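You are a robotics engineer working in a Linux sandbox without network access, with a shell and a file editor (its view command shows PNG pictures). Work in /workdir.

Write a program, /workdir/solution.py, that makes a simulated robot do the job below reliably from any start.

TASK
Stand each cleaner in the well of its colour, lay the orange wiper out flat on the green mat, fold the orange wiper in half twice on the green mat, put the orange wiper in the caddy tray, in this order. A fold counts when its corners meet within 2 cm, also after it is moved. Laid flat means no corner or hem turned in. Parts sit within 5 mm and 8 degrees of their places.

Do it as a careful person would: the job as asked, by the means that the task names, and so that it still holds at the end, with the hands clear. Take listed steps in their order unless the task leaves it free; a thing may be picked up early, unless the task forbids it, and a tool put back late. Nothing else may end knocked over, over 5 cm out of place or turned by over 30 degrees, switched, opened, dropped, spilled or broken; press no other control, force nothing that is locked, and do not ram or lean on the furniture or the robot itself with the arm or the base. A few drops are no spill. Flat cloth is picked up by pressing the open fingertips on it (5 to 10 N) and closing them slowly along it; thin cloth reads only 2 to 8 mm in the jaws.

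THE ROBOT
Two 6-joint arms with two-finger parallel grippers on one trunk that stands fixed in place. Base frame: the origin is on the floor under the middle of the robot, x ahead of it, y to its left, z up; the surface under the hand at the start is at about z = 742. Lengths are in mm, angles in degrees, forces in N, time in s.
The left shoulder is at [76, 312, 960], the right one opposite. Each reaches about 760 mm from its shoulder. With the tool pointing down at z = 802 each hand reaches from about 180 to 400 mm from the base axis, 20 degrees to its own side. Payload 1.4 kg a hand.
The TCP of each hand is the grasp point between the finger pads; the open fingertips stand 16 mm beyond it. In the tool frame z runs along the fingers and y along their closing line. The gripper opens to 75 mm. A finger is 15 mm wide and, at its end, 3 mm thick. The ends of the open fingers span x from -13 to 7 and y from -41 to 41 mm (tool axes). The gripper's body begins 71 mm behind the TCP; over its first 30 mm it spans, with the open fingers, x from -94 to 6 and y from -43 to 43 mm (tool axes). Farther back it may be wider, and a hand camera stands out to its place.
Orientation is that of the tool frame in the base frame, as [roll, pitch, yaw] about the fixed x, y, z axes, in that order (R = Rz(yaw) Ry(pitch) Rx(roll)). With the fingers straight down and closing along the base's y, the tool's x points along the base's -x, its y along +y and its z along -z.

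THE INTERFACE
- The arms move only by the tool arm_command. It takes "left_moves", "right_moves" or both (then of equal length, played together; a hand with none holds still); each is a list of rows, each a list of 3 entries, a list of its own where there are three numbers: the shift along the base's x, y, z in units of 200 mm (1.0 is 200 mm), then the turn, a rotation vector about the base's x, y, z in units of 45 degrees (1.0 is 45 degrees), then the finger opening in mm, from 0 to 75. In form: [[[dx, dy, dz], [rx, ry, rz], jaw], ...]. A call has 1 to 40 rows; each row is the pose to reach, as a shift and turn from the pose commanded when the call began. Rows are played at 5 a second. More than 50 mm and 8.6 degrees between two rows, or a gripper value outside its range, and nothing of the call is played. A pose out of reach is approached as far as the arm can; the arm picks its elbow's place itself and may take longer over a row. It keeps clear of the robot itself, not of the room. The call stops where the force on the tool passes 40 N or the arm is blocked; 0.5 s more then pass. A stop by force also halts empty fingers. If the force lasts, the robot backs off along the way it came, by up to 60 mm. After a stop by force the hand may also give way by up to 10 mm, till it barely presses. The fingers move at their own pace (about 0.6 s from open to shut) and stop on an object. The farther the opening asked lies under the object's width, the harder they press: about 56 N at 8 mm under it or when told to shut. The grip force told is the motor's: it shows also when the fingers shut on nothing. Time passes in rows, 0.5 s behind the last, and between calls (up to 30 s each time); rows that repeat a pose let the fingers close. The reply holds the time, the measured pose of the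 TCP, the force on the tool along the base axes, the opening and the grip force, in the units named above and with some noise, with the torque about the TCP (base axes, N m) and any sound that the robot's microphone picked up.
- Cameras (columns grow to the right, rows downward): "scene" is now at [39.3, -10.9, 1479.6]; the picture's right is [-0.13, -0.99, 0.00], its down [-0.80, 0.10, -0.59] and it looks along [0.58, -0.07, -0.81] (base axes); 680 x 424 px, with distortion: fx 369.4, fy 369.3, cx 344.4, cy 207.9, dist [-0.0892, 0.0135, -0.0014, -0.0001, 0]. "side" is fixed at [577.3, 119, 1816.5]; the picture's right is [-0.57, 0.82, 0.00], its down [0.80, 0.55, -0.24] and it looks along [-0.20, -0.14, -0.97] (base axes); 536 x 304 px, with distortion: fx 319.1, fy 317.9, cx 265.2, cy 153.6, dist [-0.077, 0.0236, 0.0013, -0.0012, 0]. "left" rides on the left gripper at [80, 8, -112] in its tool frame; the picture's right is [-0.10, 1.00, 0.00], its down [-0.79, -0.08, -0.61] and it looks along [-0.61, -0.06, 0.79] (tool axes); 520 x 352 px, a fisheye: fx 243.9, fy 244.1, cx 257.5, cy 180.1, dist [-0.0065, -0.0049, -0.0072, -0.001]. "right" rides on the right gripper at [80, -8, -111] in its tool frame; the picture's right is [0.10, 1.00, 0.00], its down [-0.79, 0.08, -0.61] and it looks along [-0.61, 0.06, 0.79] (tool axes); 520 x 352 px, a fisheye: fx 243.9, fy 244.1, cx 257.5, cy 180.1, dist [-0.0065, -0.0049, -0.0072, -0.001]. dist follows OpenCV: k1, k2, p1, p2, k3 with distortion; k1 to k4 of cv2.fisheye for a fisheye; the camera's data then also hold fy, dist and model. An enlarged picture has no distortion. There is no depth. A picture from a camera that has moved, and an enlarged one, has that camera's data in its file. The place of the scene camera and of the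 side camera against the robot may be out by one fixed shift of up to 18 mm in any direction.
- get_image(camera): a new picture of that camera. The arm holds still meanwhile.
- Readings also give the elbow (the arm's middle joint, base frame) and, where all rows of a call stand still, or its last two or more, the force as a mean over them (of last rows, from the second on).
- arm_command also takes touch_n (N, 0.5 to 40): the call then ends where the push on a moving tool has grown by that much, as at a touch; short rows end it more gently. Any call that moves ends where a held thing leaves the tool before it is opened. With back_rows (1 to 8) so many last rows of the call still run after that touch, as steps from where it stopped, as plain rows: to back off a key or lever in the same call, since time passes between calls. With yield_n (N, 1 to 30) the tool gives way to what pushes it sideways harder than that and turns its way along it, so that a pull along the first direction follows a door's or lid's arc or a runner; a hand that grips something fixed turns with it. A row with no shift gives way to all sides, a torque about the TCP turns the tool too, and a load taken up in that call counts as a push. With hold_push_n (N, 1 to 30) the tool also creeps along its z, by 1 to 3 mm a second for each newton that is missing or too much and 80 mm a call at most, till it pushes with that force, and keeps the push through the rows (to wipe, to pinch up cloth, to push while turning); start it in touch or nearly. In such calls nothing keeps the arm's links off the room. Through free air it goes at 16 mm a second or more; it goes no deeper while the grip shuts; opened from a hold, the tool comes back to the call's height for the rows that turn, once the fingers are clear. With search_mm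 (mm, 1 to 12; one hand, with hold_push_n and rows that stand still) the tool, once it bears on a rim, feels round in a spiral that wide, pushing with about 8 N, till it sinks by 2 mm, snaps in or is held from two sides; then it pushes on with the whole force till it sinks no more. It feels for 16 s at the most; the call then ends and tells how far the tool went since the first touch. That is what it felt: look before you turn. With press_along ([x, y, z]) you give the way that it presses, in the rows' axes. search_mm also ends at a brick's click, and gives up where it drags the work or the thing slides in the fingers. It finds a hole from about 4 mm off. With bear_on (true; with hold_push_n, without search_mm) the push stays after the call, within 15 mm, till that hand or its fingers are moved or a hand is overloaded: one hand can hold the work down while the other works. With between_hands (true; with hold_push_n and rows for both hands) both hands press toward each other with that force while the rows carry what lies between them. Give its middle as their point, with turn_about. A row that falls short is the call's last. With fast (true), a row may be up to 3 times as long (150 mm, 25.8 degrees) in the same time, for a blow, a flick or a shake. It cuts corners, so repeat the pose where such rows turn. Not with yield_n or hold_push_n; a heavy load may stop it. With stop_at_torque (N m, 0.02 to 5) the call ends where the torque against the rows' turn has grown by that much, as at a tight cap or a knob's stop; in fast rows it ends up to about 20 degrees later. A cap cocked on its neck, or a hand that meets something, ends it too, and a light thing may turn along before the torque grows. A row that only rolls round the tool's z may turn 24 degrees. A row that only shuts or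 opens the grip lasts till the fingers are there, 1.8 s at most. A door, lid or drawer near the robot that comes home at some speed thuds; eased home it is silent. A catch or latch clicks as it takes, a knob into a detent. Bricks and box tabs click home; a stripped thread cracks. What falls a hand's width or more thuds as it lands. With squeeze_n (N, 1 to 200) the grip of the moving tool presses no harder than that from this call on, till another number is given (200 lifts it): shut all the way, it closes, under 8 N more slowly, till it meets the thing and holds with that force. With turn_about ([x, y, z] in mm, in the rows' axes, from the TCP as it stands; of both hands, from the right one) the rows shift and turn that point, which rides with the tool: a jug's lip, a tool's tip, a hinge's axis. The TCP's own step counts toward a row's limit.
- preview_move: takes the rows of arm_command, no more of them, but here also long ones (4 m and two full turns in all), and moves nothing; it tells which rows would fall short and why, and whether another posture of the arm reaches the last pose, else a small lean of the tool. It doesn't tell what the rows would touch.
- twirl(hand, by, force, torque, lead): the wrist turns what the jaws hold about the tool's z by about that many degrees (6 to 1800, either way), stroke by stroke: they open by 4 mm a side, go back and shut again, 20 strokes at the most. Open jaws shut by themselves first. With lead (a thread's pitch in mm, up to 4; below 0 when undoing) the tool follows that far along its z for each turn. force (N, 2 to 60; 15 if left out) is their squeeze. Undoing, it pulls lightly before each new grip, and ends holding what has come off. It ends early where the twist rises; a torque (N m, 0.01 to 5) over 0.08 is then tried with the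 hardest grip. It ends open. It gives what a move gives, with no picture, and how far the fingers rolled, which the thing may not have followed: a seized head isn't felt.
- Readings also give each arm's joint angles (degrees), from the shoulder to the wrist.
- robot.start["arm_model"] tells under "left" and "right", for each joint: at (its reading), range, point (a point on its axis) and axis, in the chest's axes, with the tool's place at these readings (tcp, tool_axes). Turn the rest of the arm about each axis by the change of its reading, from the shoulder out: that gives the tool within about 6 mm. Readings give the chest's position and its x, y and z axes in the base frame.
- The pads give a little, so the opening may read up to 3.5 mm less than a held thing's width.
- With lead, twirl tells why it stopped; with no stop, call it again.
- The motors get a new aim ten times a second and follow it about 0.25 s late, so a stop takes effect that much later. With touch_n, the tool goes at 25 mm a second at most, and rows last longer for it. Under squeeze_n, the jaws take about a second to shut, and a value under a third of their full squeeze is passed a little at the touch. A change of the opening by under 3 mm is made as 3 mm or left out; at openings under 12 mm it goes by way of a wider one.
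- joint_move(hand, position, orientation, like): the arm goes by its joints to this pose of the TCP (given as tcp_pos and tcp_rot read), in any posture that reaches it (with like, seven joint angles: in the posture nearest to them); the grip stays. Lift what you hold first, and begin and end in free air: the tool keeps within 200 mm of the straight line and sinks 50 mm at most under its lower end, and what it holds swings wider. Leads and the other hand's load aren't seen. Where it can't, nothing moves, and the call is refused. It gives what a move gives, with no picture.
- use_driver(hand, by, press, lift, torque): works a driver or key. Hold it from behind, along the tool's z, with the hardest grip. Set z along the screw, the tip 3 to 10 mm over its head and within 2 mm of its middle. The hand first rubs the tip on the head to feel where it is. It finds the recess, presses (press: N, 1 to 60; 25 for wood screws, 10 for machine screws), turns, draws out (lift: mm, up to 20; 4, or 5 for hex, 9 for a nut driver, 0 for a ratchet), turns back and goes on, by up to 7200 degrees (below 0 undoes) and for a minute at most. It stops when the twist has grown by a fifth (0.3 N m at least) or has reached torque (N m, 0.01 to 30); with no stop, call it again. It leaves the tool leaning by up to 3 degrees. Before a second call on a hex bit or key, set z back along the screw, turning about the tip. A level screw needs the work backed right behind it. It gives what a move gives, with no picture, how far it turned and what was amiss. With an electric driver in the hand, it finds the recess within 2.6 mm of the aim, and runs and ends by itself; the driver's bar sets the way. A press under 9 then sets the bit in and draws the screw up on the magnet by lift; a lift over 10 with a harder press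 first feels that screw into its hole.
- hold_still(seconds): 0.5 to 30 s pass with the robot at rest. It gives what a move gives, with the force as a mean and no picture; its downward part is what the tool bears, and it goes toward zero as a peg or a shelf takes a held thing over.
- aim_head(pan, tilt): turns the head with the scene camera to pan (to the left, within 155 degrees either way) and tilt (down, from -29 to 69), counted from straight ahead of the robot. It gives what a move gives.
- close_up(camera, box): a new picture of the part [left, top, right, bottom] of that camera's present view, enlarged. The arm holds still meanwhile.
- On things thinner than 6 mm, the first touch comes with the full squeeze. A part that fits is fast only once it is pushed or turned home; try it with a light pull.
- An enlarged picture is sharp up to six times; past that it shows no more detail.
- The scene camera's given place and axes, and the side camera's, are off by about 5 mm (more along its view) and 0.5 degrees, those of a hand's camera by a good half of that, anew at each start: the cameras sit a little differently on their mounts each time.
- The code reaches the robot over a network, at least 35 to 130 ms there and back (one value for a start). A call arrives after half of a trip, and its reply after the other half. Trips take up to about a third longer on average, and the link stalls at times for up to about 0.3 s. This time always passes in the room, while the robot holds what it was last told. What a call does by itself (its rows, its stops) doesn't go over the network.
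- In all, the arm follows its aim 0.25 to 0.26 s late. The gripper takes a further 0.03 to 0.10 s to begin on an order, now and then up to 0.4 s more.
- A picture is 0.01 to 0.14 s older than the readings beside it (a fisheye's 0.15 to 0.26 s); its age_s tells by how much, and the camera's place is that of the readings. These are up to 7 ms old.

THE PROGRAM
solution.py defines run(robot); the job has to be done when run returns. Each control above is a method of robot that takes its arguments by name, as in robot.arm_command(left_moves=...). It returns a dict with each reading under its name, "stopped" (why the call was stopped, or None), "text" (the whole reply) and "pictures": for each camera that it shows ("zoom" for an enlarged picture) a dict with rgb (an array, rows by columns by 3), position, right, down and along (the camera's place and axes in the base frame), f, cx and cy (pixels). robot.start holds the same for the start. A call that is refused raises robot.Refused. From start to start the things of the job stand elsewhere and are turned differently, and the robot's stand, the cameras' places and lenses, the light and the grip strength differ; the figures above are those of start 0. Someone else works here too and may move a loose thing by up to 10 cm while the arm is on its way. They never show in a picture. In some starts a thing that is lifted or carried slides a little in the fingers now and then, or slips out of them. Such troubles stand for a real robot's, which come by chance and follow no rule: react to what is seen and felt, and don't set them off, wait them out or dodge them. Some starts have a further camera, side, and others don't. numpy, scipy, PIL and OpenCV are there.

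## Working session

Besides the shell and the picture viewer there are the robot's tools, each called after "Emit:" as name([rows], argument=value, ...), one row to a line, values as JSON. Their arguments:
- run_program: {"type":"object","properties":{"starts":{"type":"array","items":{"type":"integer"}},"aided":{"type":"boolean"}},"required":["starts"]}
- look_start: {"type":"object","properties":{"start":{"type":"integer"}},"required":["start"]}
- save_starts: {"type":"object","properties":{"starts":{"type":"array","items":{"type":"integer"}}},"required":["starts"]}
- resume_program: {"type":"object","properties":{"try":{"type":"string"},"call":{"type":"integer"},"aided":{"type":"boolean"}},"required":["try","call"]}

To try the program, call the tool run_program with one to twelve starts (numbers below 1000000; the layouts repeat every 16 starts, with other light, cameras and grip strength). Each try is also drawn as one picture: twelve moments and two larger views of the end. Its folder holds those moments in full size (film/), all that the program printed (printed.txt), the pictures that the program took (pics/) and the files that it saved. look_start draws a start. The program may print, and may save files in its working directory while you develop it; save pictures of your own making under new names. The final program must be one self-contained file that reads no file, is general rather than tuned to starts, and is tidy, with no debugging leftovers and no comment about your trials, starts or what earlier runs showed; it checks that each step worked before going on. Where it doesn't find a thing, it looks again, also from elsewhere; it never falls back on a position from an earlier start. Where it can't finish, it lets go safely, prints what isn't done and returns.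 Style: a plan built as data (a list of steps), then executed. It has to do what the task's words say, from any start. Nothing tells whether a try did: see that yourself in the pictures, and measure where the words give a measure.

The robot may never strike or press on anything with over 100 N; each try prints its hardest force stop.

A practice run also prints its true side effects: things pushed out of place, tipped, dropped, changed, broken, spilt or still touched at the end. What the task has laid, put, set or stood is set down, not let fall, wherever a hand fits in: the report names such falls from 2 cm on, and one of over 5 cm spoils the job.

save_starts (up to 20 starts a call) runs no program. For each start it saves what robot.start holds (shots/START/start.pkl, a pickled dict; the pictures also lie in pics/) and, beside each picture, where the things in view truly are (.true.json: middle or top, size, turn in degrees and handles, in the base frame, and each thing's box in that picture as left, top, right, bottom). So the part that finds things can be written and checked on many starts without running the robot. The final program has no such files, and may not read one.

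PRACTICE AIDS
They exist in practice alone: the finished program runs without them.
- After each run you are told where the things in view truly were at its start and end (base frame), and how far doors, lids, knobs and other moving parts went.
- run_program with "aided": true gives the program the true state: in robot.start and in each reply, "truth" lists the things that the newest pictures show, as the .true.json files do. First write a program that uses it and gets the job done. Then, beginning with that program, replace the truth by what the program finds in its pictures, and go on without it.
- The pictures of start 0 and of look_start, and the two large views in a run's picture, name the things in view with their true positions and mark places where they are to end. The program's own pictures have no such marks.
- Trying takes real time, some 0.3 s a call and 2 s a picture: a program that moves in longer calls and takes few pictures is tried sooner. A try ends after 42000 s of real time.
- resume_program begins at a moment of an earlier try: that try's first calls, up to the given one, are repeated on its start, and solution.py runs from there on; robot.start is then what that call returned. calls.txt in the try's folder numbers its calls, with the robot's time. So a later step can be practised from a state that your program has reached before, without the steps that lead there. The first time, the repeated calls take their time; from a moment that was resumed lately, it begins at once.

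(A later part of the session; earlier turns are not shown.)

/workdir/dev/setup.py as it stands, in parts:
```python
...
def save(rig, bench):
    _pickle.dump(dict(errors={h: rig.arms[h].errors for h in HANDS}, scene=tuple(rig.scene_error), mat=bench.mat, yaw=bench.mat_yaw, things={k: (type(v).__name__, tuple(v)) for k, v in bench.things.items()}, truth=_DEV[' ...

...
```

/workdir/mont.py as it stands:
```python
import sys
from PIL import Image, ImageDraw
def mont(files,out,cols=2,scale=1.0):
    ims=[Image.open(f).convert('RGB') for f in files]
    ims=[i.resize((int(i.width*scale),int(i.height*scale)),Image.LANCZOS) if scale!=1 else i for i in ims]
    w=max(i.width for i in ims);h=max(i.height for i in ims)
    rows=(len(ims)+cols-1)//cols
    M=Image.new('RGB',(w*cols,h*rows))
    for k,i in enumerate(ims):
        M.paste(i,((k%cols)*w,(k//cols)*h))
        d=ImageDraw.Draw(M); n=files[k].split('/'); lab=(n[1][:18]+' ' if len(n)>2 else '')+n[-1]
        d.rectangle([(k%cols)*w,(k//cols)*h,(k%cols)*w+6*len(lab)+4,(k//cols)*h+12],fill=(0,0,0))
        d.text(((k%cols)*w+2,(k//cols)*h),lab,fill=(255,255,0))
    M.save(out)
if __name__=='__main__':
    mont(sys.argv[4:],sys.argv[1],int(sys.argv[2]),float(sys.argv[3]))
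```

View /workdir/v/m.png

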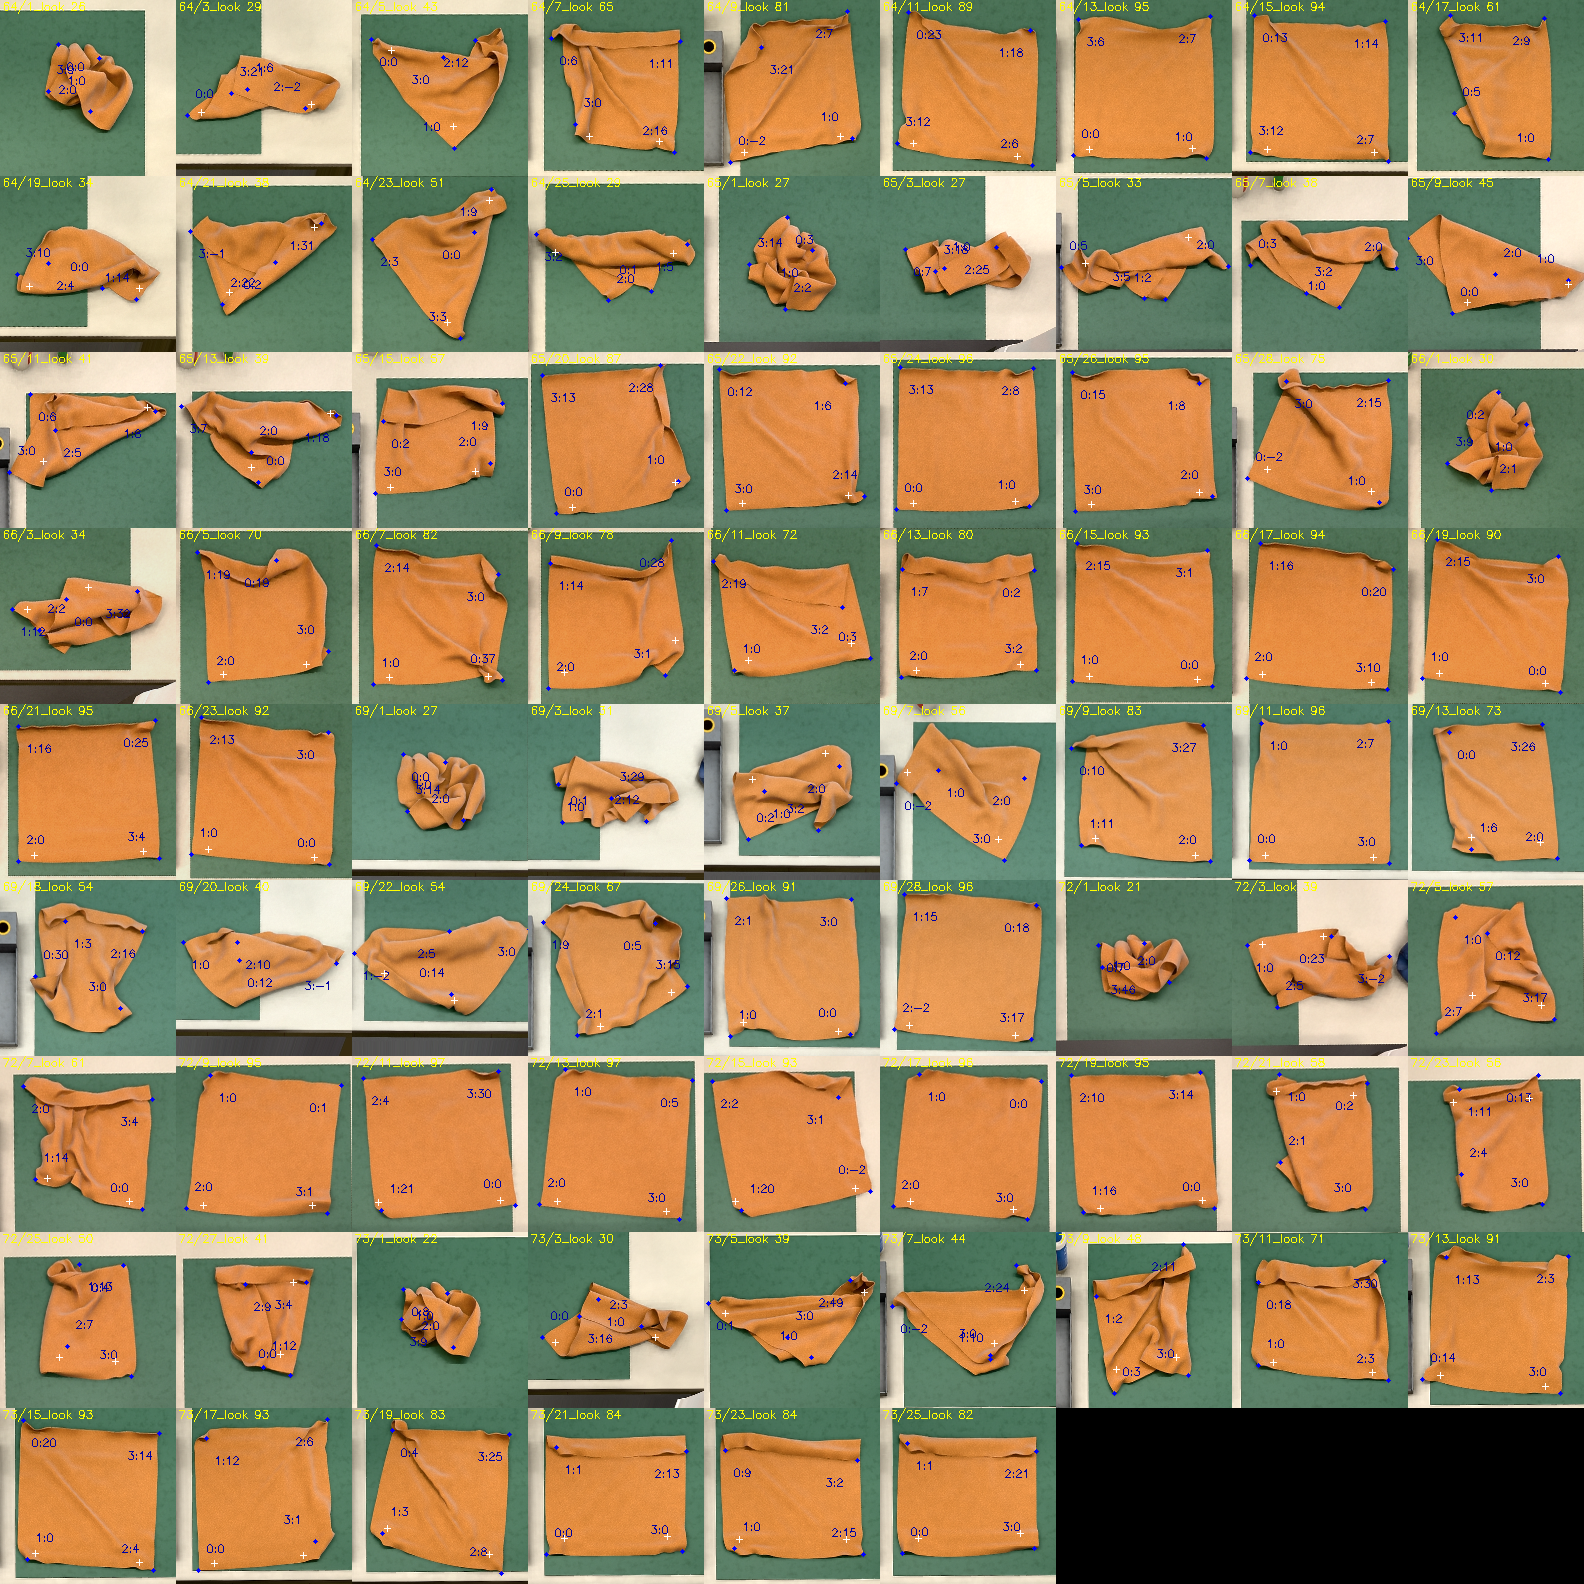

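```bash
cd /workdir/runs && sed -n '/FLAT/,$p' 057_start66/dev.log | cut -c1-210 | head -50; echo; grep -A22 FLAT 057_start67/dev.log | grep -E "overhang|flaps|FLAT|==" | cut -c1-200 | head -24
```

```text
[238 t580] FLAT
[239 t580] == look 0.954 C [[537, -351, 759], [520, -77, 758], [242, -78, 743], [257, -369, 757]] d [274, 278, 291, 280, 402, 392] top 759.0 open 0.95
[239 t580] flaps [-142.  -136.3  141.5  138.5]
[246 t594] down [ 395.6 -357.4  744. ] right tip [ 395.8 -357.4  742.7] az -87.5 lean 4.8 F [-3.2, -0.6, 13.8] w 52.1 0.1
[246 t594] down [384.4 -86.2 744. ] left tip [384.8 -84.4 749.6] az -87.5 lean 4.4 F [-3.6, 4.6, 8.7] w 52.1 0.0
[247 t596]   stop: stopped in row 5 (left hand): the held thing left the tool; the commanded pose is now the measured one
[248 t598]   stop: stopped in row 4 (right hand): the held thing left the tool; the commanded pose is now the measured one
[249 t608] shut right tip [ 394.7 -355.3  743.4] az -87.3 lean 3.9 F [0.3, -1.5, 11.8] w 2.1 44.8
[249 t608] shut left tip [387.5 -83.6 749.8] az -87.6 lean 4.5 F [-1.8, 1.5, 8.2] w 2.4 41.9
[250 t609] NIP [2.1, 2.4]
[251 t609] overhang left [-124.4  134.7] 10.4 true [[285, 129, 9], [-8, 112, 18], [-12, -128, 1], [280, -119, 16]]
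[252 t609] overhang right [-135.   131.7] -3.3 true [[-13, -129, 9], [280, -112, 18], [284, 128, 1], [-8, 119, 16]]
[260 t632] == half 0.482 C [[535, -219, 743], [241, -249, 743], [236, -249, 745], [525, -224, 761]] d [295, 5, 290, 21, 300, 285] top 761.0 open 0.5
[260 t632] sides [142.5 292.1 145.  299. ] stagger 1.9
[264 t632] == look 0.482 C [[535, -219, 743], [241, -249, 743], [236, -249, 745], [525, -224, 761]] d [295, 5, 290, 21, 300, 285] top 761.0 open 0.5
[264 t632] flaps [-151.3  144.1  149.1 -141. ]
[267 t641] down [ 375.8 -108.6  744. ] left tip [ 376.4 -107.9  751. ] az -85.9 lean 19.7 F [-3.1, 4.4, 10.1] w 52.1 0.0
[268 t645] shut left tip [ 377.6 -112.2  751.6] az -85.6 lean 21.1 F [-2.1, 1.2, 8.7] w 2.4 54.1
[269 t646] NIP [2.1]
[270 t646] overhang left [-131.4  144.6] 13.2 true [[112, 149, 1], [119, -142, 1], [116, -143, 3], [106, 139, 18]]
[276 t655] overhang right [-137.5  122.4] -15.1 true [[2, -132, 1], [-6, 123, 1], [-3, 125, 4], [9, -123, 19]]
[279 t659] w 1.8
[280 t659] overhang right [-130.9  187.1] 56.1 true [[0, -123, 1], [-8, 131, 1], [-14, 121, 1], [6, -114, 17]]
[289 t680] == quarter 0.269 C [[314, -202, 743], [283, -176, 743], [306, -261, 743], [308, -254, 743]] d [40, 88, 7, 52, 59, 81] top 781.0 open 0.28
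[289 t680] sides [144.5 126.4 181.6 183.9] stagger 12.4
[294 t684]  right tip [ 324.4 -238.6  782.2] az 63.3 lean 44.7 F [-0.1, -0.2, 1.7] w 74.9 0.1
[296 t688] == look 0.269 C [[314, -202, 743], [283, -176, 743], [306, -261, 743], [308, -254, 743]] d [40, 88, 7, 52, 59, 81] top 781.0 open 0.28
[302 t699] down [ 419.3 -163.2  744. ] left tip [ 417.6 -161.8  751.6] az -70.6 lean 24.5 F [-0.9, 1.9, 8.5] w 48.3 0.1
[303 t701] shut left tip [ 411.7 -167.8  751.4] az -70.0 lean 25.8 F [5.2, 1.6, 10.5] w 5.2 10.2
[304 t703] NIP [1.8]
[305 t703] taken C [[314, -202, 743], [283, -176, 743], [330, -267, 744], [309, -254, 743]] d [40, 102, 24, 52, 66, 82] top 782.0 open 0.26
[305 t703]  left tip [ 397.3 -169.   770.8] az -70.9 lean 24.7 F [-2.9, 3.9, -0.3] w 1.8 54.4
[307 t705] tow C [[314, -202, 743], [282, -176, 743], [356, -241, 744], [337, -244, 743]] d [41, 98, 19, 47, 57, 87] top 788.0 open 0.25
[307 t705]  left tip [ 366.6 -121.1  769.3] az -35.9 lean 24.9 F [3.9, -3.9, -0.7] w 1.8 54.3
[309 t707] tow C [[315, -201, 743], [282, -176, 743], [368, -191, 743], [355, -205, 743]] d [41, 87, 19, 40, 53, 78] top 793.0 open 0.24
[309 t707]  left tip [342.9 -73.1 771.5] az -9.9 lean 15.4 F [0.9, -0.3, -1.9] w 1.8 53.9
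[311 t708] tow C [[324, -197, 745], [282, -176, 743], [378, -164, 743], [363, -185, 744]] d [47, 96, 25, 40, 63, 81] top 795.0 open 0.24
[311 t708]  left tip [341.1 -46.8 786.5] az 0.2 lean 19.3 F [3.5, -2.9, -1.8] w 1.8 54.3
[313 t710] tow C [[366, -124, 747], [302, -138, 743], [388, -70, 743], [370, -89, 744]] d [65, 109, 26, 35, 58, 83] top 799.0 open 0.25
[313 t710]  left tip [341.3  40.8 790.1] az 0.4 lean 20.0 F [3.0, -2.2, -0.8] w 1.8 53.8
[315 t712] tow C [[364, -71, 750], [294, -61, 743], [406, -5, 745], [394, -21, 767]] d [71, 125, 29, 60, 78, 110] top 791.0 open 0.27
[315 t712]  left tip [343.6 105.1 773.8] az -0.1 lean 19.8 F [1.8, -1.5, -1.0] w 1.8 54.1
[317 t713] tow C [[360, -53, 769], [289, -39, 741], [405, 16, 745], [383, -6, 746]] d [77, 128, 31, 57, 85, 99] top 788.0 open 0.28
[317 t713]  left tip [344.3 128.9 759. ] az 0.1 lean 15.5 F [-1.8, -0.9, 5.8] w 1.8 53.4
[321 t719] == tray 0.0 C [[357, -55, 761], [286, -43, 741], [409, 13, 745], [388, -9, 746]] d [74, 135, 30, 57, 87, 107] top 788.0 open 0.29

[119 t269] FLAT
[120 t269] == look 0.968 C [[250, 6, 743], [522, -28, 763], [520, -300, 749], [227, -288, 743]] d [274, 272, 293, 294, 408, 393] top 763.0 open 0.98
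[120 t269] flaps [ 139.1 -134.4 -147.2  146. ]
[129 t288] overhang left [-125.9  183.3] 57.3 true [[-11, -122, 1], [4, 119, 21], [287, 123, 8], [283, -129, 1]]
[130 t288] overhang right [-124.3  141.7] 17.4 true [[283, 125, 1], [267, -116, 21], [-15, -119, 8], [-12, 132, 1]]
[143 t320] overhang left [-125.8  178.2] 52.4 true [[-15, -120, -1], [11, 110, 21], [292, 103, 8], [278, -143, 1]]
[144 t320] overhang right [-124.5  134.2] 9.7 true [[290, 105, -1], [263, -124, 21], [-17, -118, 8], [-4, 128, 1]]
[199 t457] FLAT
[200 t457] == look 0.967 C [[239, 2, 747], [511, -27, 764], [518, -301, 750], [226, -293, 743]] d [274, 274, 292, 295, 411, 390] top 764.0 open 0.97
[200 t457] flaps [ 142.7 -130.1 -145.8  146.3]
[210 t475] overhang left [-130.5  186. ] 55.5 true [[-16, -125, 3], [5, 111, 23], [291, 118, 7], [281, -133, 1]]
[211 t475] overhang right [-126.6  138.8] 12.2 true [[289, 124, 3], [269, -112, 23], [-17, -119, 7], [-7, 132, 1]]
[223 t508] overhang left [-120.2  174.1] 54.0 true [[-26, -107, 3], [2, 94, 23], [287, 107, 7], [268, -145, 1]]
[224 t508] overhang right [-124.  138.] 13.9 true [[298, 96, 3], [271, -105, 23], [-15, -119, 7], [4, 133, 1]]
[289 t641] FLAT
[290 t641] == look 0.991 C [[246, 7, 747], [523, -24, 765], [521, -304, 752], [230, -288, 743]] d [279, 280, 291, 295, 415, 395] top 765.0 open 0.99
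[290 t641] flaps [ 144.3 -133.8 -144.   147.4]
[299 t662] overhang left [-130.8  184.1] 53.3 true [[-12, -126, 4], [6, 118, 23], [291, 124, 9], [285, -129, 1]]
[300 t662] overhang right [-123.4  143.9] 20.5 true [[288, 134, 4], [270, -111, 23], [-15, -117, 9], [-9, 136, 1]]
[311 t683] overhang left [-116.6  183.7] 67.0 true [[-21, -111, 4], [7, 96, 23], [291, 101, 10], [276, -125, 1]]
[312 t683] overhang right [-124.8  114.9] -9.9 true [[296, 95, 4], [268, -112, 23], [-16, -117, 10], [-1, 109, 1]]
```

```bash
cd /workdir && python mont.py v/m.png 5 0.6 $(ls runs/057_start66/my/*.jpg | sed -n '27,41p') $(ls runs/057_start67/my/*over.jpg | head -5); ls runs/057_start66/my/*.jpg | sed -n '27,41p' | xargs -n1 basename | tr '\n' ' '
```

```text
027_over.jpg 028_half.jpg 029_half_scene.jpg 030_half_zoom0.jpg 031_half_zoom3.jpg 032_look.jpg 033_over.jpg 034_over.jpg 035_over.jpg 036_quarter.jpg 037_quarter_scene.jpg 038_quarter_zoom0.jpg 039_quarter_hand.jpg 040_look.jpg 041_taken.jpg 
```

View /workdir/v/m.png

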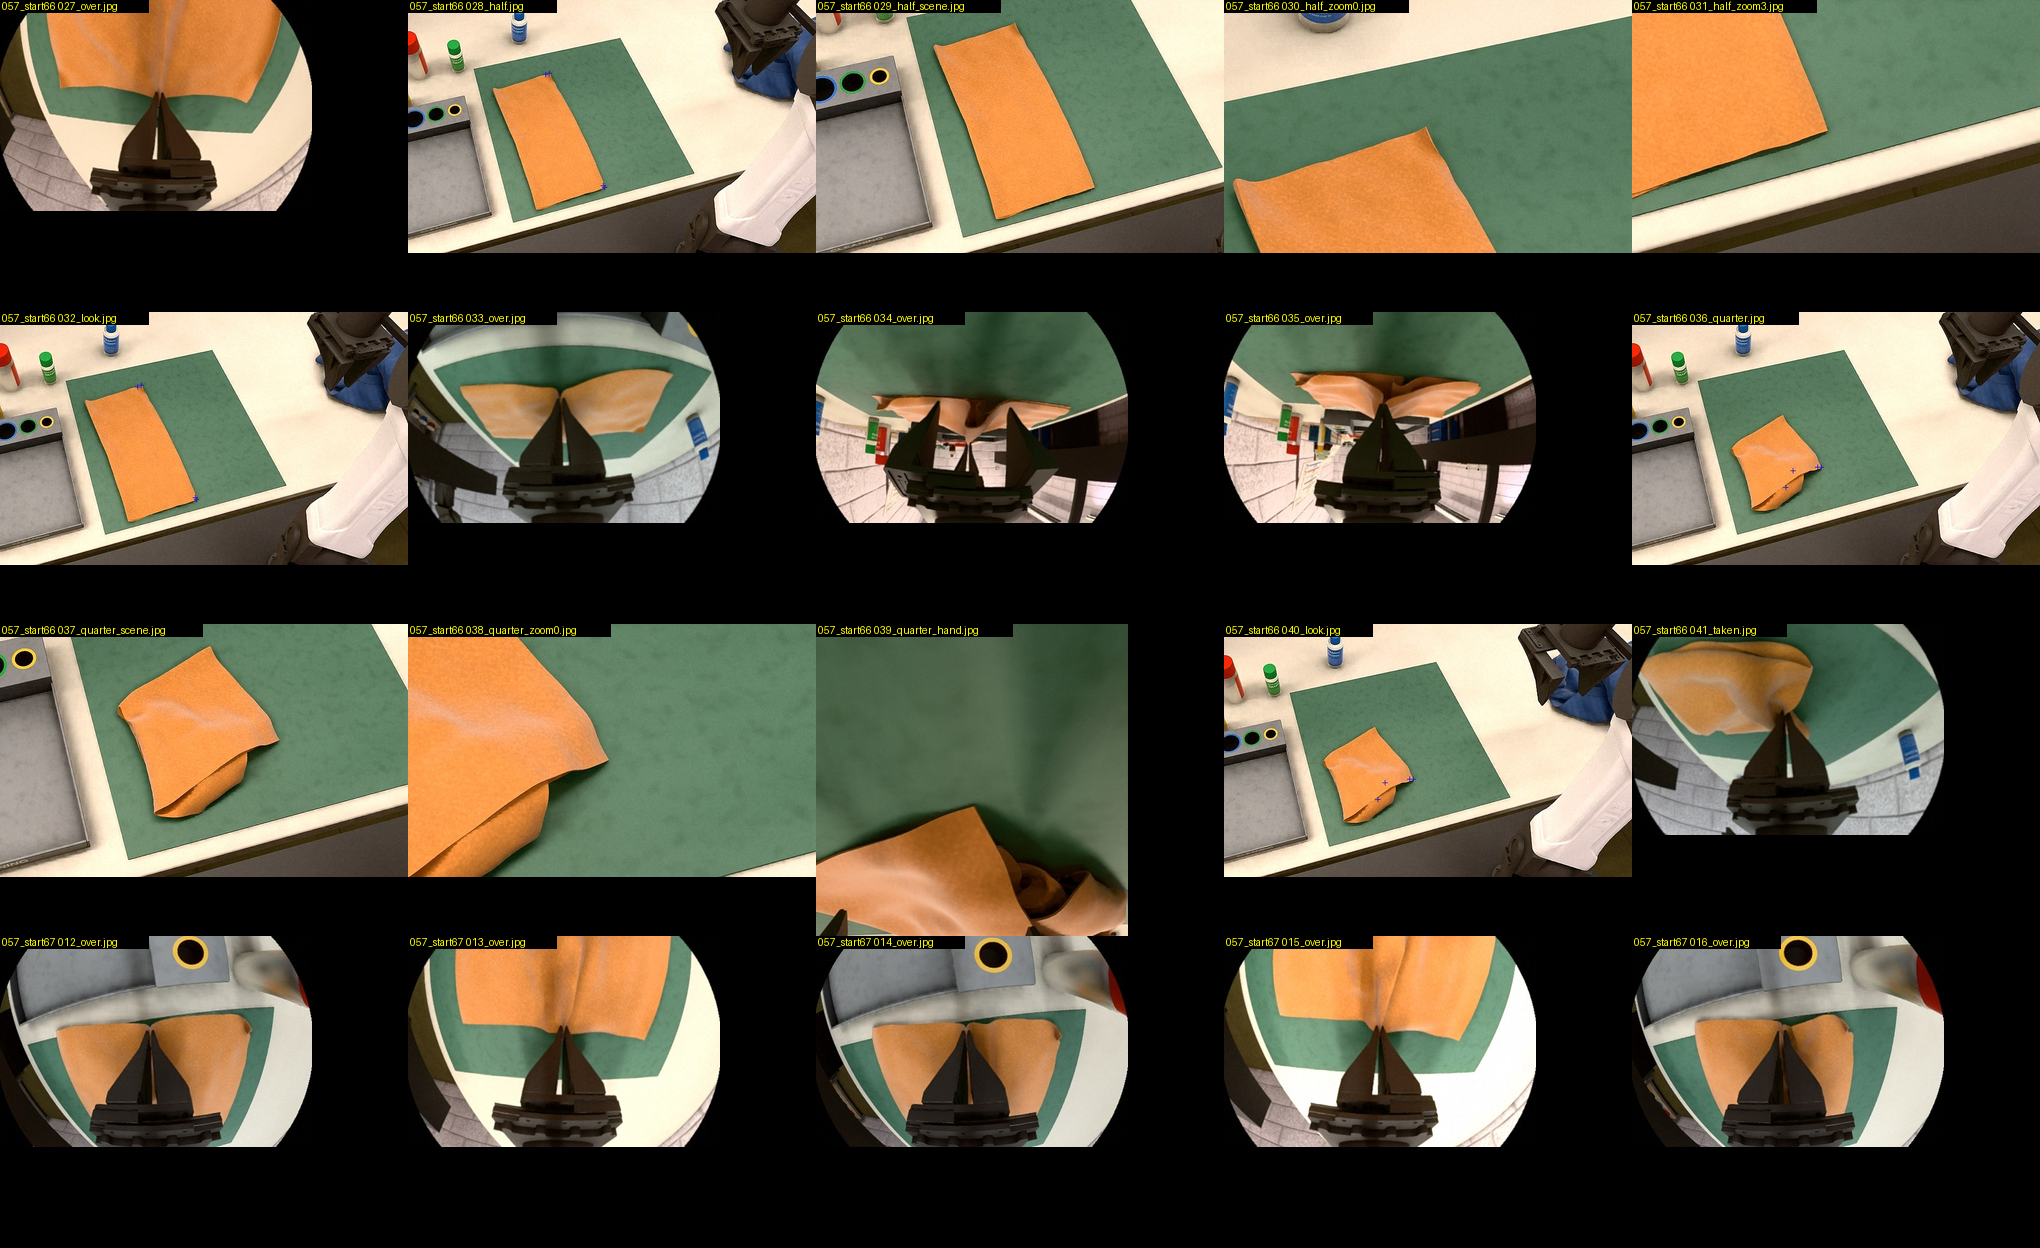

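```bash
cd /workdir && cat dev/expT.py; cut -c1-190 runs/056_start62/dev.log | head -40; ls runs/056_start62/my/*.jpg | xargs -n1 basename | tr '\n' ' '; python - <<'E'
from PIL import Image
import glob
F=['runs/057_start66/my/034_over.jpg','runs/057_start66/my/035_over.jpg']+sorted(glob.glob('runs/056_start62/my/*.jpg'))[2:6]
T=[Image.open(f).crop((150,120,370,250)).resize((660,390),Image.LANCZOS).rotate(180).point(lambda v:255*(v/255)**.7) for f in F]
m=Image.new('RGB',(1980,780))
for i,t in enumerate(T): m.paste(t,(i%3*660,i//3*390))
m.resize((1584,624)).save('v/m.png')
E
```

```text
def REL(w, tag, along, hand='right', cam='right'):
    rig = w.rig
    if cam: SHOT(rig.look(cam), tag)
    F = np.array([vec(along, 0), vec(leftward(along), 0), UP]).T; o = at_height(rig.tip(hand), MAT_Z)
    LOG(tag, 'T,B', ((TC(w.bench)[_DEV['order']] - o) @ F).round().astype(int).tolist(), 'L', ((rig.tip('left') - o) @ F).round(), 'Rz', rig.tip('right')[2] - MAT_Z, [rig.width(h) for h in HANDS])

def ORDER(w, along):
    c = TC(w.bench); s = np.argsort(c[:, :2] @ leftward(along)); a, b = s[:2], s[2:]
    pairs = [(i, j) for i in a for j in b if (i - j) % 2]; pairs.sort(key=lambda p: -c[list(p), 2].sum()); _DEV['order'] = [k for p in pairs for k in p]

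def run2(robot):
    rig, bench, _ = restore(robot, '/workdir/runs/055_start%d' % START); w = Folder(bench); _DEV['bench'] = bench
    TAG('half'); shape = w.outline(); corners = shape.quad(w.FIRST)
    hem, crease = shape.nearest(np.array([corners[[0, 3]].mean(axis=0), corners[1:3].mean(axis=0)]))
    along = unit(crease - hem); ORDER(w, along); az = heading(along); LOG('hem', hem, 'crease', crease, az)
    left = w.stances({'left': Hold(crease - 5 * along, az + 180, 3, opening=52, lean=20, period=360)})
    w.hover(left)
    right = {'right': Stance(tip_pose(at_height(hem + 10 * along, MAT_Z + 2), tool(az, 40)), 72, np.zeros(3))}
    w.hover(right, 14); REL(w, 'hover', along); HAND('left'); HAND('right')
    w.nip(left); REL(w, 'pinched', along)
    l0, r0 = rig.pose('left'), right['right'].pose; t0 = rig.tip('left')
    for back, up, follow in ((0, 40, -4), (25, 45, 22), (50, 50, 50), (75, 55, 78)):
        rig.move({'left': tip_pose(at_height(t0[:2] + back * along, MAT_Z + up), l0.rot), 'right': shifted(r0, vec(follow * along, 14))}, 12); REL(w, f'back{back}', along)
    SHOT(rig.look_at('scene', at_height(rig.tip('right')[:2] + 40 * along + 170 * toward(np.arange(4) * 90), 760)), 'scene')
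    rig.stand({'right': [50, 30, 12, 0, 0]}); REL(w, 'shut', along)
    rig.move({'right': shifted(rig.pose('right'), 30 * UP)}, 12); REL(w, 'raised', along)
[1 t269] == half 0.498 C [[508, -236, 743], [230, -148, 743], [226, -147, 746], [509, -229, 762]] d [291, 5, 295, 20, 295, 291] top 762.0 open 0.51
[1 t269] hem [ 366. -197.] crease [409.5 -55.9] 72.9
[8 t282] hover T,B [[1, -147, 20], [-3, 148, 4], [-5, -148, 1], [-3, 144, 1]] L [133.  -0.  14.] Rz 14.9 [52.2, 71.8]
[8 t282]  left tip [407.8 -60.3 755.8] az -107.1 lean 19.9 F [-1.9, 1.4, 0.4] w 52.2 0.0
[8 t282]  right tip [ 368.8 -187.   756.9] az 73.2 lean 39.7 F [-1.5, -0.7, 1.8] w 71.8 0.1
[9 t284] down [408.  -60.7 744. ] left tip [407.3 -60.2 746.3] az -107.1 lean 19.9 F [-4.9, 4.1, 8.7] w 52.2 0.0
[10 t286]   stop: stopped in row 3 (left hand): the held thing left the tool; the commanded pose is now the measured one
[11 t288]   stop: stopped in row 3 (left hand): the held thing left the tool; the commanded pose is now the measured one
[12 t296] shut left tip [406.3 -62.3 746.4] az -107.0 lean 20.7 F [1.7, -1.9, 10.3] w 4.3 8.0
[13 t297] NIP [4.0]
[14 t297] pinched T,B [[12, -142, 19], [11, 144, 4], [4, -146, 1], [9, 143, 1]] L [130.   2.  26.] Rz 15.0 [4.0, 71.8]
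[16 t298] back0 T,B [[20, -138, 18], [17, 142, 4], [12, -143, 1], [16, 141, 1]] L [135.   3.  41.] Rz 14.9 [4.0, 71.8]
[18 t300] back25 T,B [[4, -123, 18], [-3, 123, 4], [-5, -126, 1], [-3, 121, 1]] L [135.   2.  46.] Rz 17.4 [4.0, 71.8]
[20 t302] back50 T,B [[-14, -106, 17], [-17, 106, 4], [-23, -108, 1], [-18, 106, 1]] L [130.   0.  50.] Rz 16.7 [4.0, 71.8]
[20 t302]   near left 7.6 seat grease pen [427.0, 10.0, 797.0]
[22 t304] back75 T,B [[-22, -93, 18], [-27, 90, 4], [-31, -94, 1], [-28, 89, 1]] L [128.   1.  56.] Rz 15.0 [4.0, 71.8]
[25 t311] shut T,B [[-22, -83, 13], [-27, 86, 5], [-33, -81, 1], [-27, 85, 1]] L [127.   3.  56.] Rz 16.3 [4.0, 4.7]
[27 t313] raised T,B [[-25, -78, 6], [-30, 79, 2], [-35, -76, 1], [-29, 80, 1]] L [128.   3.  56.] Rz 43.4 [4.0, 4.7]
001_half.jpg 002_hover.jpg 003_pinched.jpg 004_back0.jpg 005_back25.jpg 006_back50.jpg 007_back75.jpg 008_scene.jpg 009_shut.jpg 010_raised.jpg 
```

View /workdir/v/m.png

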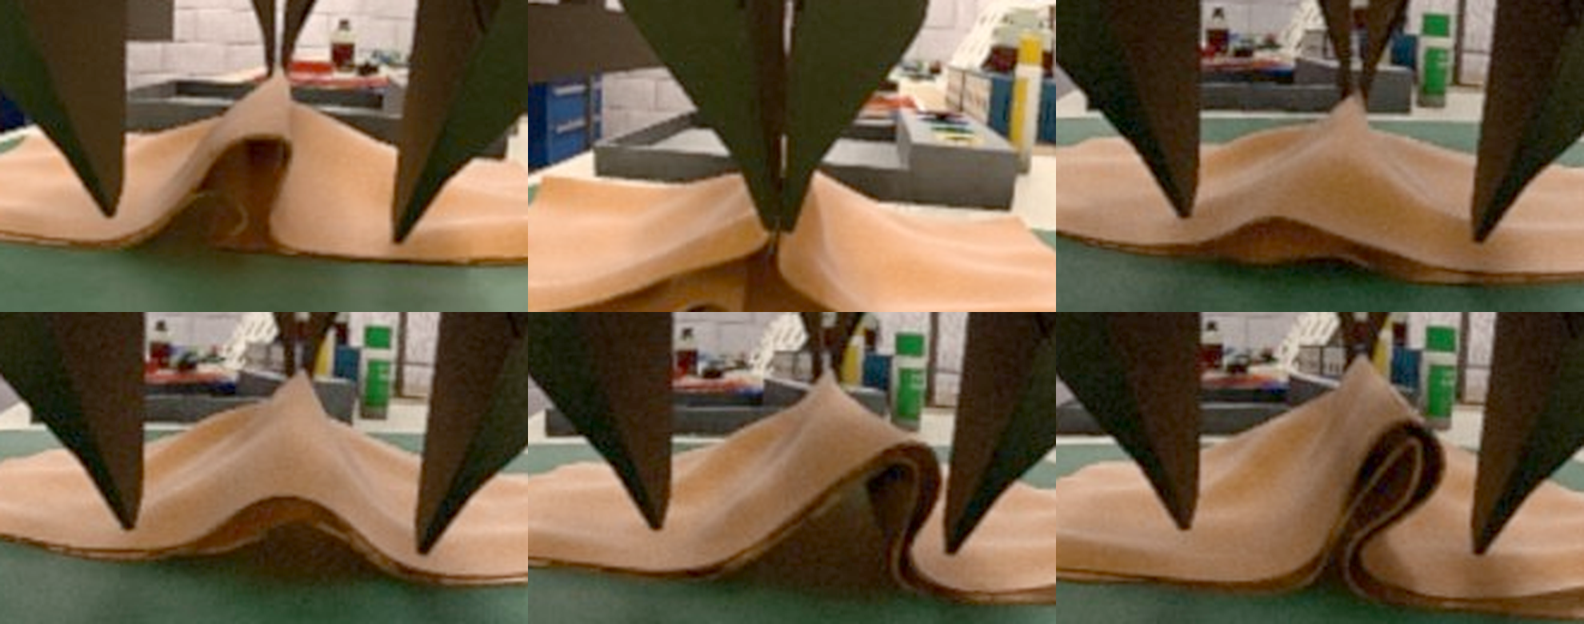

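```bash
cd /workdir && python - <<'E'
import re,glob,numpy as np
for f in sorted(glob.glob('runs/057_*/dev.log')):
    D={'left':[],'right':[]}
    for l in open(f):
        m=re.search(r'down \[.*?\] (\w+) tip \[(.*?)\]',l)
        if m: D[m[1]].append([float(v) for v in m[2].split()])
    out=[]
    for h,p in D.items():
        p=np.array(p)
        near=p[p[:,0]<300,2]; far=p[p[:,0]>=300,2]
        out.append(f"{h[0]} near {np.median(near) if len(near) else 0:.0f}±{near.std() if len(near) else 0:.0f} far {far.round().astype(int)[:7]-700}")
    print(f[14:16],*out)
E
sed -n '/^class Arm/,/def room/p' src/10_geometry.py; grep -n "def tool" -A8 src/10_geometry.py; grep -n "def azimuth_of" -A3 src/10_geometry.py;  grep -n "def mask_of" -B12 -A22 src/30_vision.py
```

```text
64 l near 748±1 far [48 48 48 47 48] r near 749±2 far [47 46 48 48 48 48 46]
65 l near 751±1 far [50 50 50 50 50] r near 748±1 far [49 46 46 45 44 45 48]
66 l near 750±1 far [52 50 50 50 51 52] r near 748±2 far [44 45 45 43 43 43 43]
67 l near 743±0 far [43 42 44 41 41 41 41] r near 749±1 far [48 44 45 50 47 46 47]
68 l near 0±0 far [46 46] r near 0±0 far [50 50 50 53 52]
69 l near 749±1 far [50 43 50 50] r near 749±2 far [47 46 45 46 45 47]
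70 l near 0±0 far [46 46 44 44 43 43] r near 749±0 far [48 49 46 49 47 45]
71 l near 749±1 far [44 47 47 43 46 47 46] r near 753±1 far [49 46 46 48 48 45 52]
72 l near 749±1 far [50 51 50 49 48 51 50] r near 751±2 far [56 53 48 52 53 52 53]
73 l near 749±1 far [49 46 50 51 48 48 47] r near 750±1 far [48 46 45 50 51 48 47]
74 l near 750±0 far [48 49 49 51 51 51 52] r near 749±0 far [49 50 49 51 51 50 47]
75 l near 0±0 far [43] r near 0±0 far [48 48]
class Arm:
    """The joints of one arm, and how far the hand truly lies from its readings."""

    LIMITS = np.array([[-110.0, -60, 26, -88, -70, -118], [110, 118, 170, 88, 70, 118]])
    WRIST, MOTOR = vec(44.0, 0.0, 166.3), 42.0  # from the wrist to the TCP; the radius of the wrist's motor
    SAG = vec(0, 0.065, 0.1, 0.25, 0.7, 0)  # degrees for each N m that a joint bears
    # The errors are: six joint zeros, shift and tilt of the base, turn and shift of the camera.
    USUAL_ERRORS = vec(0, -0.6, 0.3, np.zeros(6), 0.1, -0.7, np.zeros(6))
    ERROR_SPREAD = vec(0.5, 0.5, 0.5, 1.3, 1.5, 3, 5, 5, 5, 0.2, 0.3, 0.3, 0.3, 0.3, 2.8, 2.8, 2.8)

    def __init__(self, hand):
        self.base = vec(60, 300 * SIDE[hand], 960)
        self.errors = self.USUAL_ERRORS

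    def bearing(self, point):
        return heading(point[..., :2] - self.base[:2])

    def angles(self, pose):
        """Joint angles, from the base to the wrist, for one pose or an array of them."""
        upper_arm, forearm = 264.0, np.hypot(245.0, 60.0)
        wrist = pose.pos - pose.rot @ self.WRIST - self.base
        swing = heading(wrist)
        hand = turn(-np.multiply.outer(swing, UP)) @ pose.rot * [-1, 1, -1]
        pitch = np.arctan2(hand[..., 0, 2], hand[..., 2, 2])
        out = length(wrist[..., :2]) - 20.0 + 74.0 * np.sin(pitch)
        rise = wrist[..., 2] + 74.0 * np.cos(pitch)
        bend = np.arccos(np.clip((out ** 2 + rise ** 2 - upper_arm ** 2 - forearm ** 2)
                                 / (2 * upper_arm * forearm), -1, 1))
        shoulder = np.arctan2(out, rise) - np.arctan2(forearm * np.sin(bend), upper_arm + forearm * np.cos(bend))
        elbow = bend + np.arctan2(60.0, 245.0)
        return np.degrees(np.stack([np.radians(swing), shoulder, elbow, pitch + np.pi - shoulder - elbow,
                                    -np.arcsin(np.clip(hand[..., 1, 2], -1, 1)),
                                    np.arctan2(hand[..., 1, 0], hand[..., 1, 1])], axis=-1))

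    def links(self, angles):
        """Axis and place of each joint, and the pose of the tool."""
        axes, places, place, rot = [], [], self.base, np.eye(3)
        chain = ((2, (20, 0, 0)), (1, (0, 0, 264)), (1, (-60, 0, 245)),
                 (1, (0, 0, -74)), (0, (0, 0, 0)), (2, (-44, 0, -166.3)))
        for angle, (axis, link) in zip(angles - [0, 0, 0, 180, 0, 0], chain):
            axes.append(rot[:, axis])
            places.append(place)
            rot = rot @ turn(angle * np.eye(3)[axis])
            place = place + rot @ link
        return np.array(axes), np.array(places), Pose(place, rot * [-1, 1, -1])

    def slack(self, angles):
        """How far the joints stand from their readings."""
        axes, places, pose = self.links(angles)
        centres = np.vstack([(places[1:4] + places[2:5]) / 2,
                             places[4] + [[0, 0, 30], [15, 0, 90]] @ pose.rot.T])
        moments = np.cross(centres - places[:, None], -0.00981 * UP) * vec(1.2, 1.0, 0.4, 0.4, 0.7)[:, None]
        return self.errors[:6] + self.SAG * np.triu(np.einsum("jmk,jk->jm", moments, axes), -1).sum(axis=1)

    def true(self, read):
        angles, tilt = self.angles(read), turn(vec(self.errors[9:11], 0))
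        pose = self.links(angles + self.slack(angles))[2]
        return Pose(self.base + self.errors[6:9] + tilt @ (pose.pos - self.base), tilt @ pose.rot)

    def true_angles(self, pose):
        tilt = turn(vec(self.errors[9:11], 0))
        return self.angles(Pose(self.base + (pose.pos - self.base - self.errors[6:9]) @ tilt, tilt.T @ pose.rot))

    def told(self, pose):
        """What the arm has to read for the hand to be truly at this pose."""
        angles = self.true_angles(pose)
        return self.links(angles - self.slack(angles))[2]

    def room(self, pose):
79:def tool(azimuth, lean):
80-    """Tool axes with a level closing line and the fingers leaning toward azimuth."""
81-    angles = np.stack(np.broadcast_arrays(azimuth, np.negative(lean)), axis=-1)
82-    return Rotation.from_euler("ZY", angles, degrees=True).as_matrix() * [-1.0, 1.0, -1.0]
83-
84-
85-def azimuth_of(pose):
86-    return heading(-leftward(pose.rot[:2, 1]))
87-
85:def azimuth_of(pose):
86-    return heading(-leftward(pose.rot[:2, 1]))
87-
88-
9-
10-def hsv(rgb):
11-    shape = rgb.shape
12-    return cv2.cvtColor(np.float32(rgb).reshape(-1, 1, 3) / 255, cv2.COLOR_RGB2HSV).reshape(shape)
13-
14-
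15-def coloured(rgb, colour):
16-    low, high, saturation, brightness = COLOURS[colour]
17-    hue, sat, value = np.moveaxis(hsv(rgb), -1, 0)
18-    return (abs(wrap(hue - (low + high) / 2)) < (high - low) / 2) & (sat > saturation) & (value > brightness)
19-
20-
21:def mask_of(picture, colour):
22-    smooth = cv2.GaussianBlur(np.float32(picture.rgb), (0, 0), 0.8)
23-    return ndimage.binary_opening(coloured(smooth, colour))
24-
25-
26-def largest(mask):
27-    labels, count = ndimage.label(mask)
28-    return labels == 1 + np.argmax(np.bincount(labels.ravel(), minlength=count + 2)[1:])
29-
30-
31-def outline(mask):
32-    contours = cv2.findContours(np.uint8(mask), cv2.RETR_EXTERNAL, cv2.CHAIN_APPROX_NONE)[0]
33-    return max(contours, key=len)[:, 0].astype(float) if contours else np.zeros((0, 2))
34-
35-
36-def mat_border(picture):
37-    """Pixels on the line between the mat and the bare table."""
38-    border = outline(largest(mask_of(picture, "mat")))
39-    if len(border) < 100:
40-        return border[:0]
41-    normal = leftward(unit(np.roll(border, -3, axis=0) - np.roll(border, 3, axis=0)))
42-    across = border[:, None] + normal[:, None] * np.arange(-4, 4.1, 0.25)[:, None]
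43-    rgb = sample(picture.rgb, across)
```

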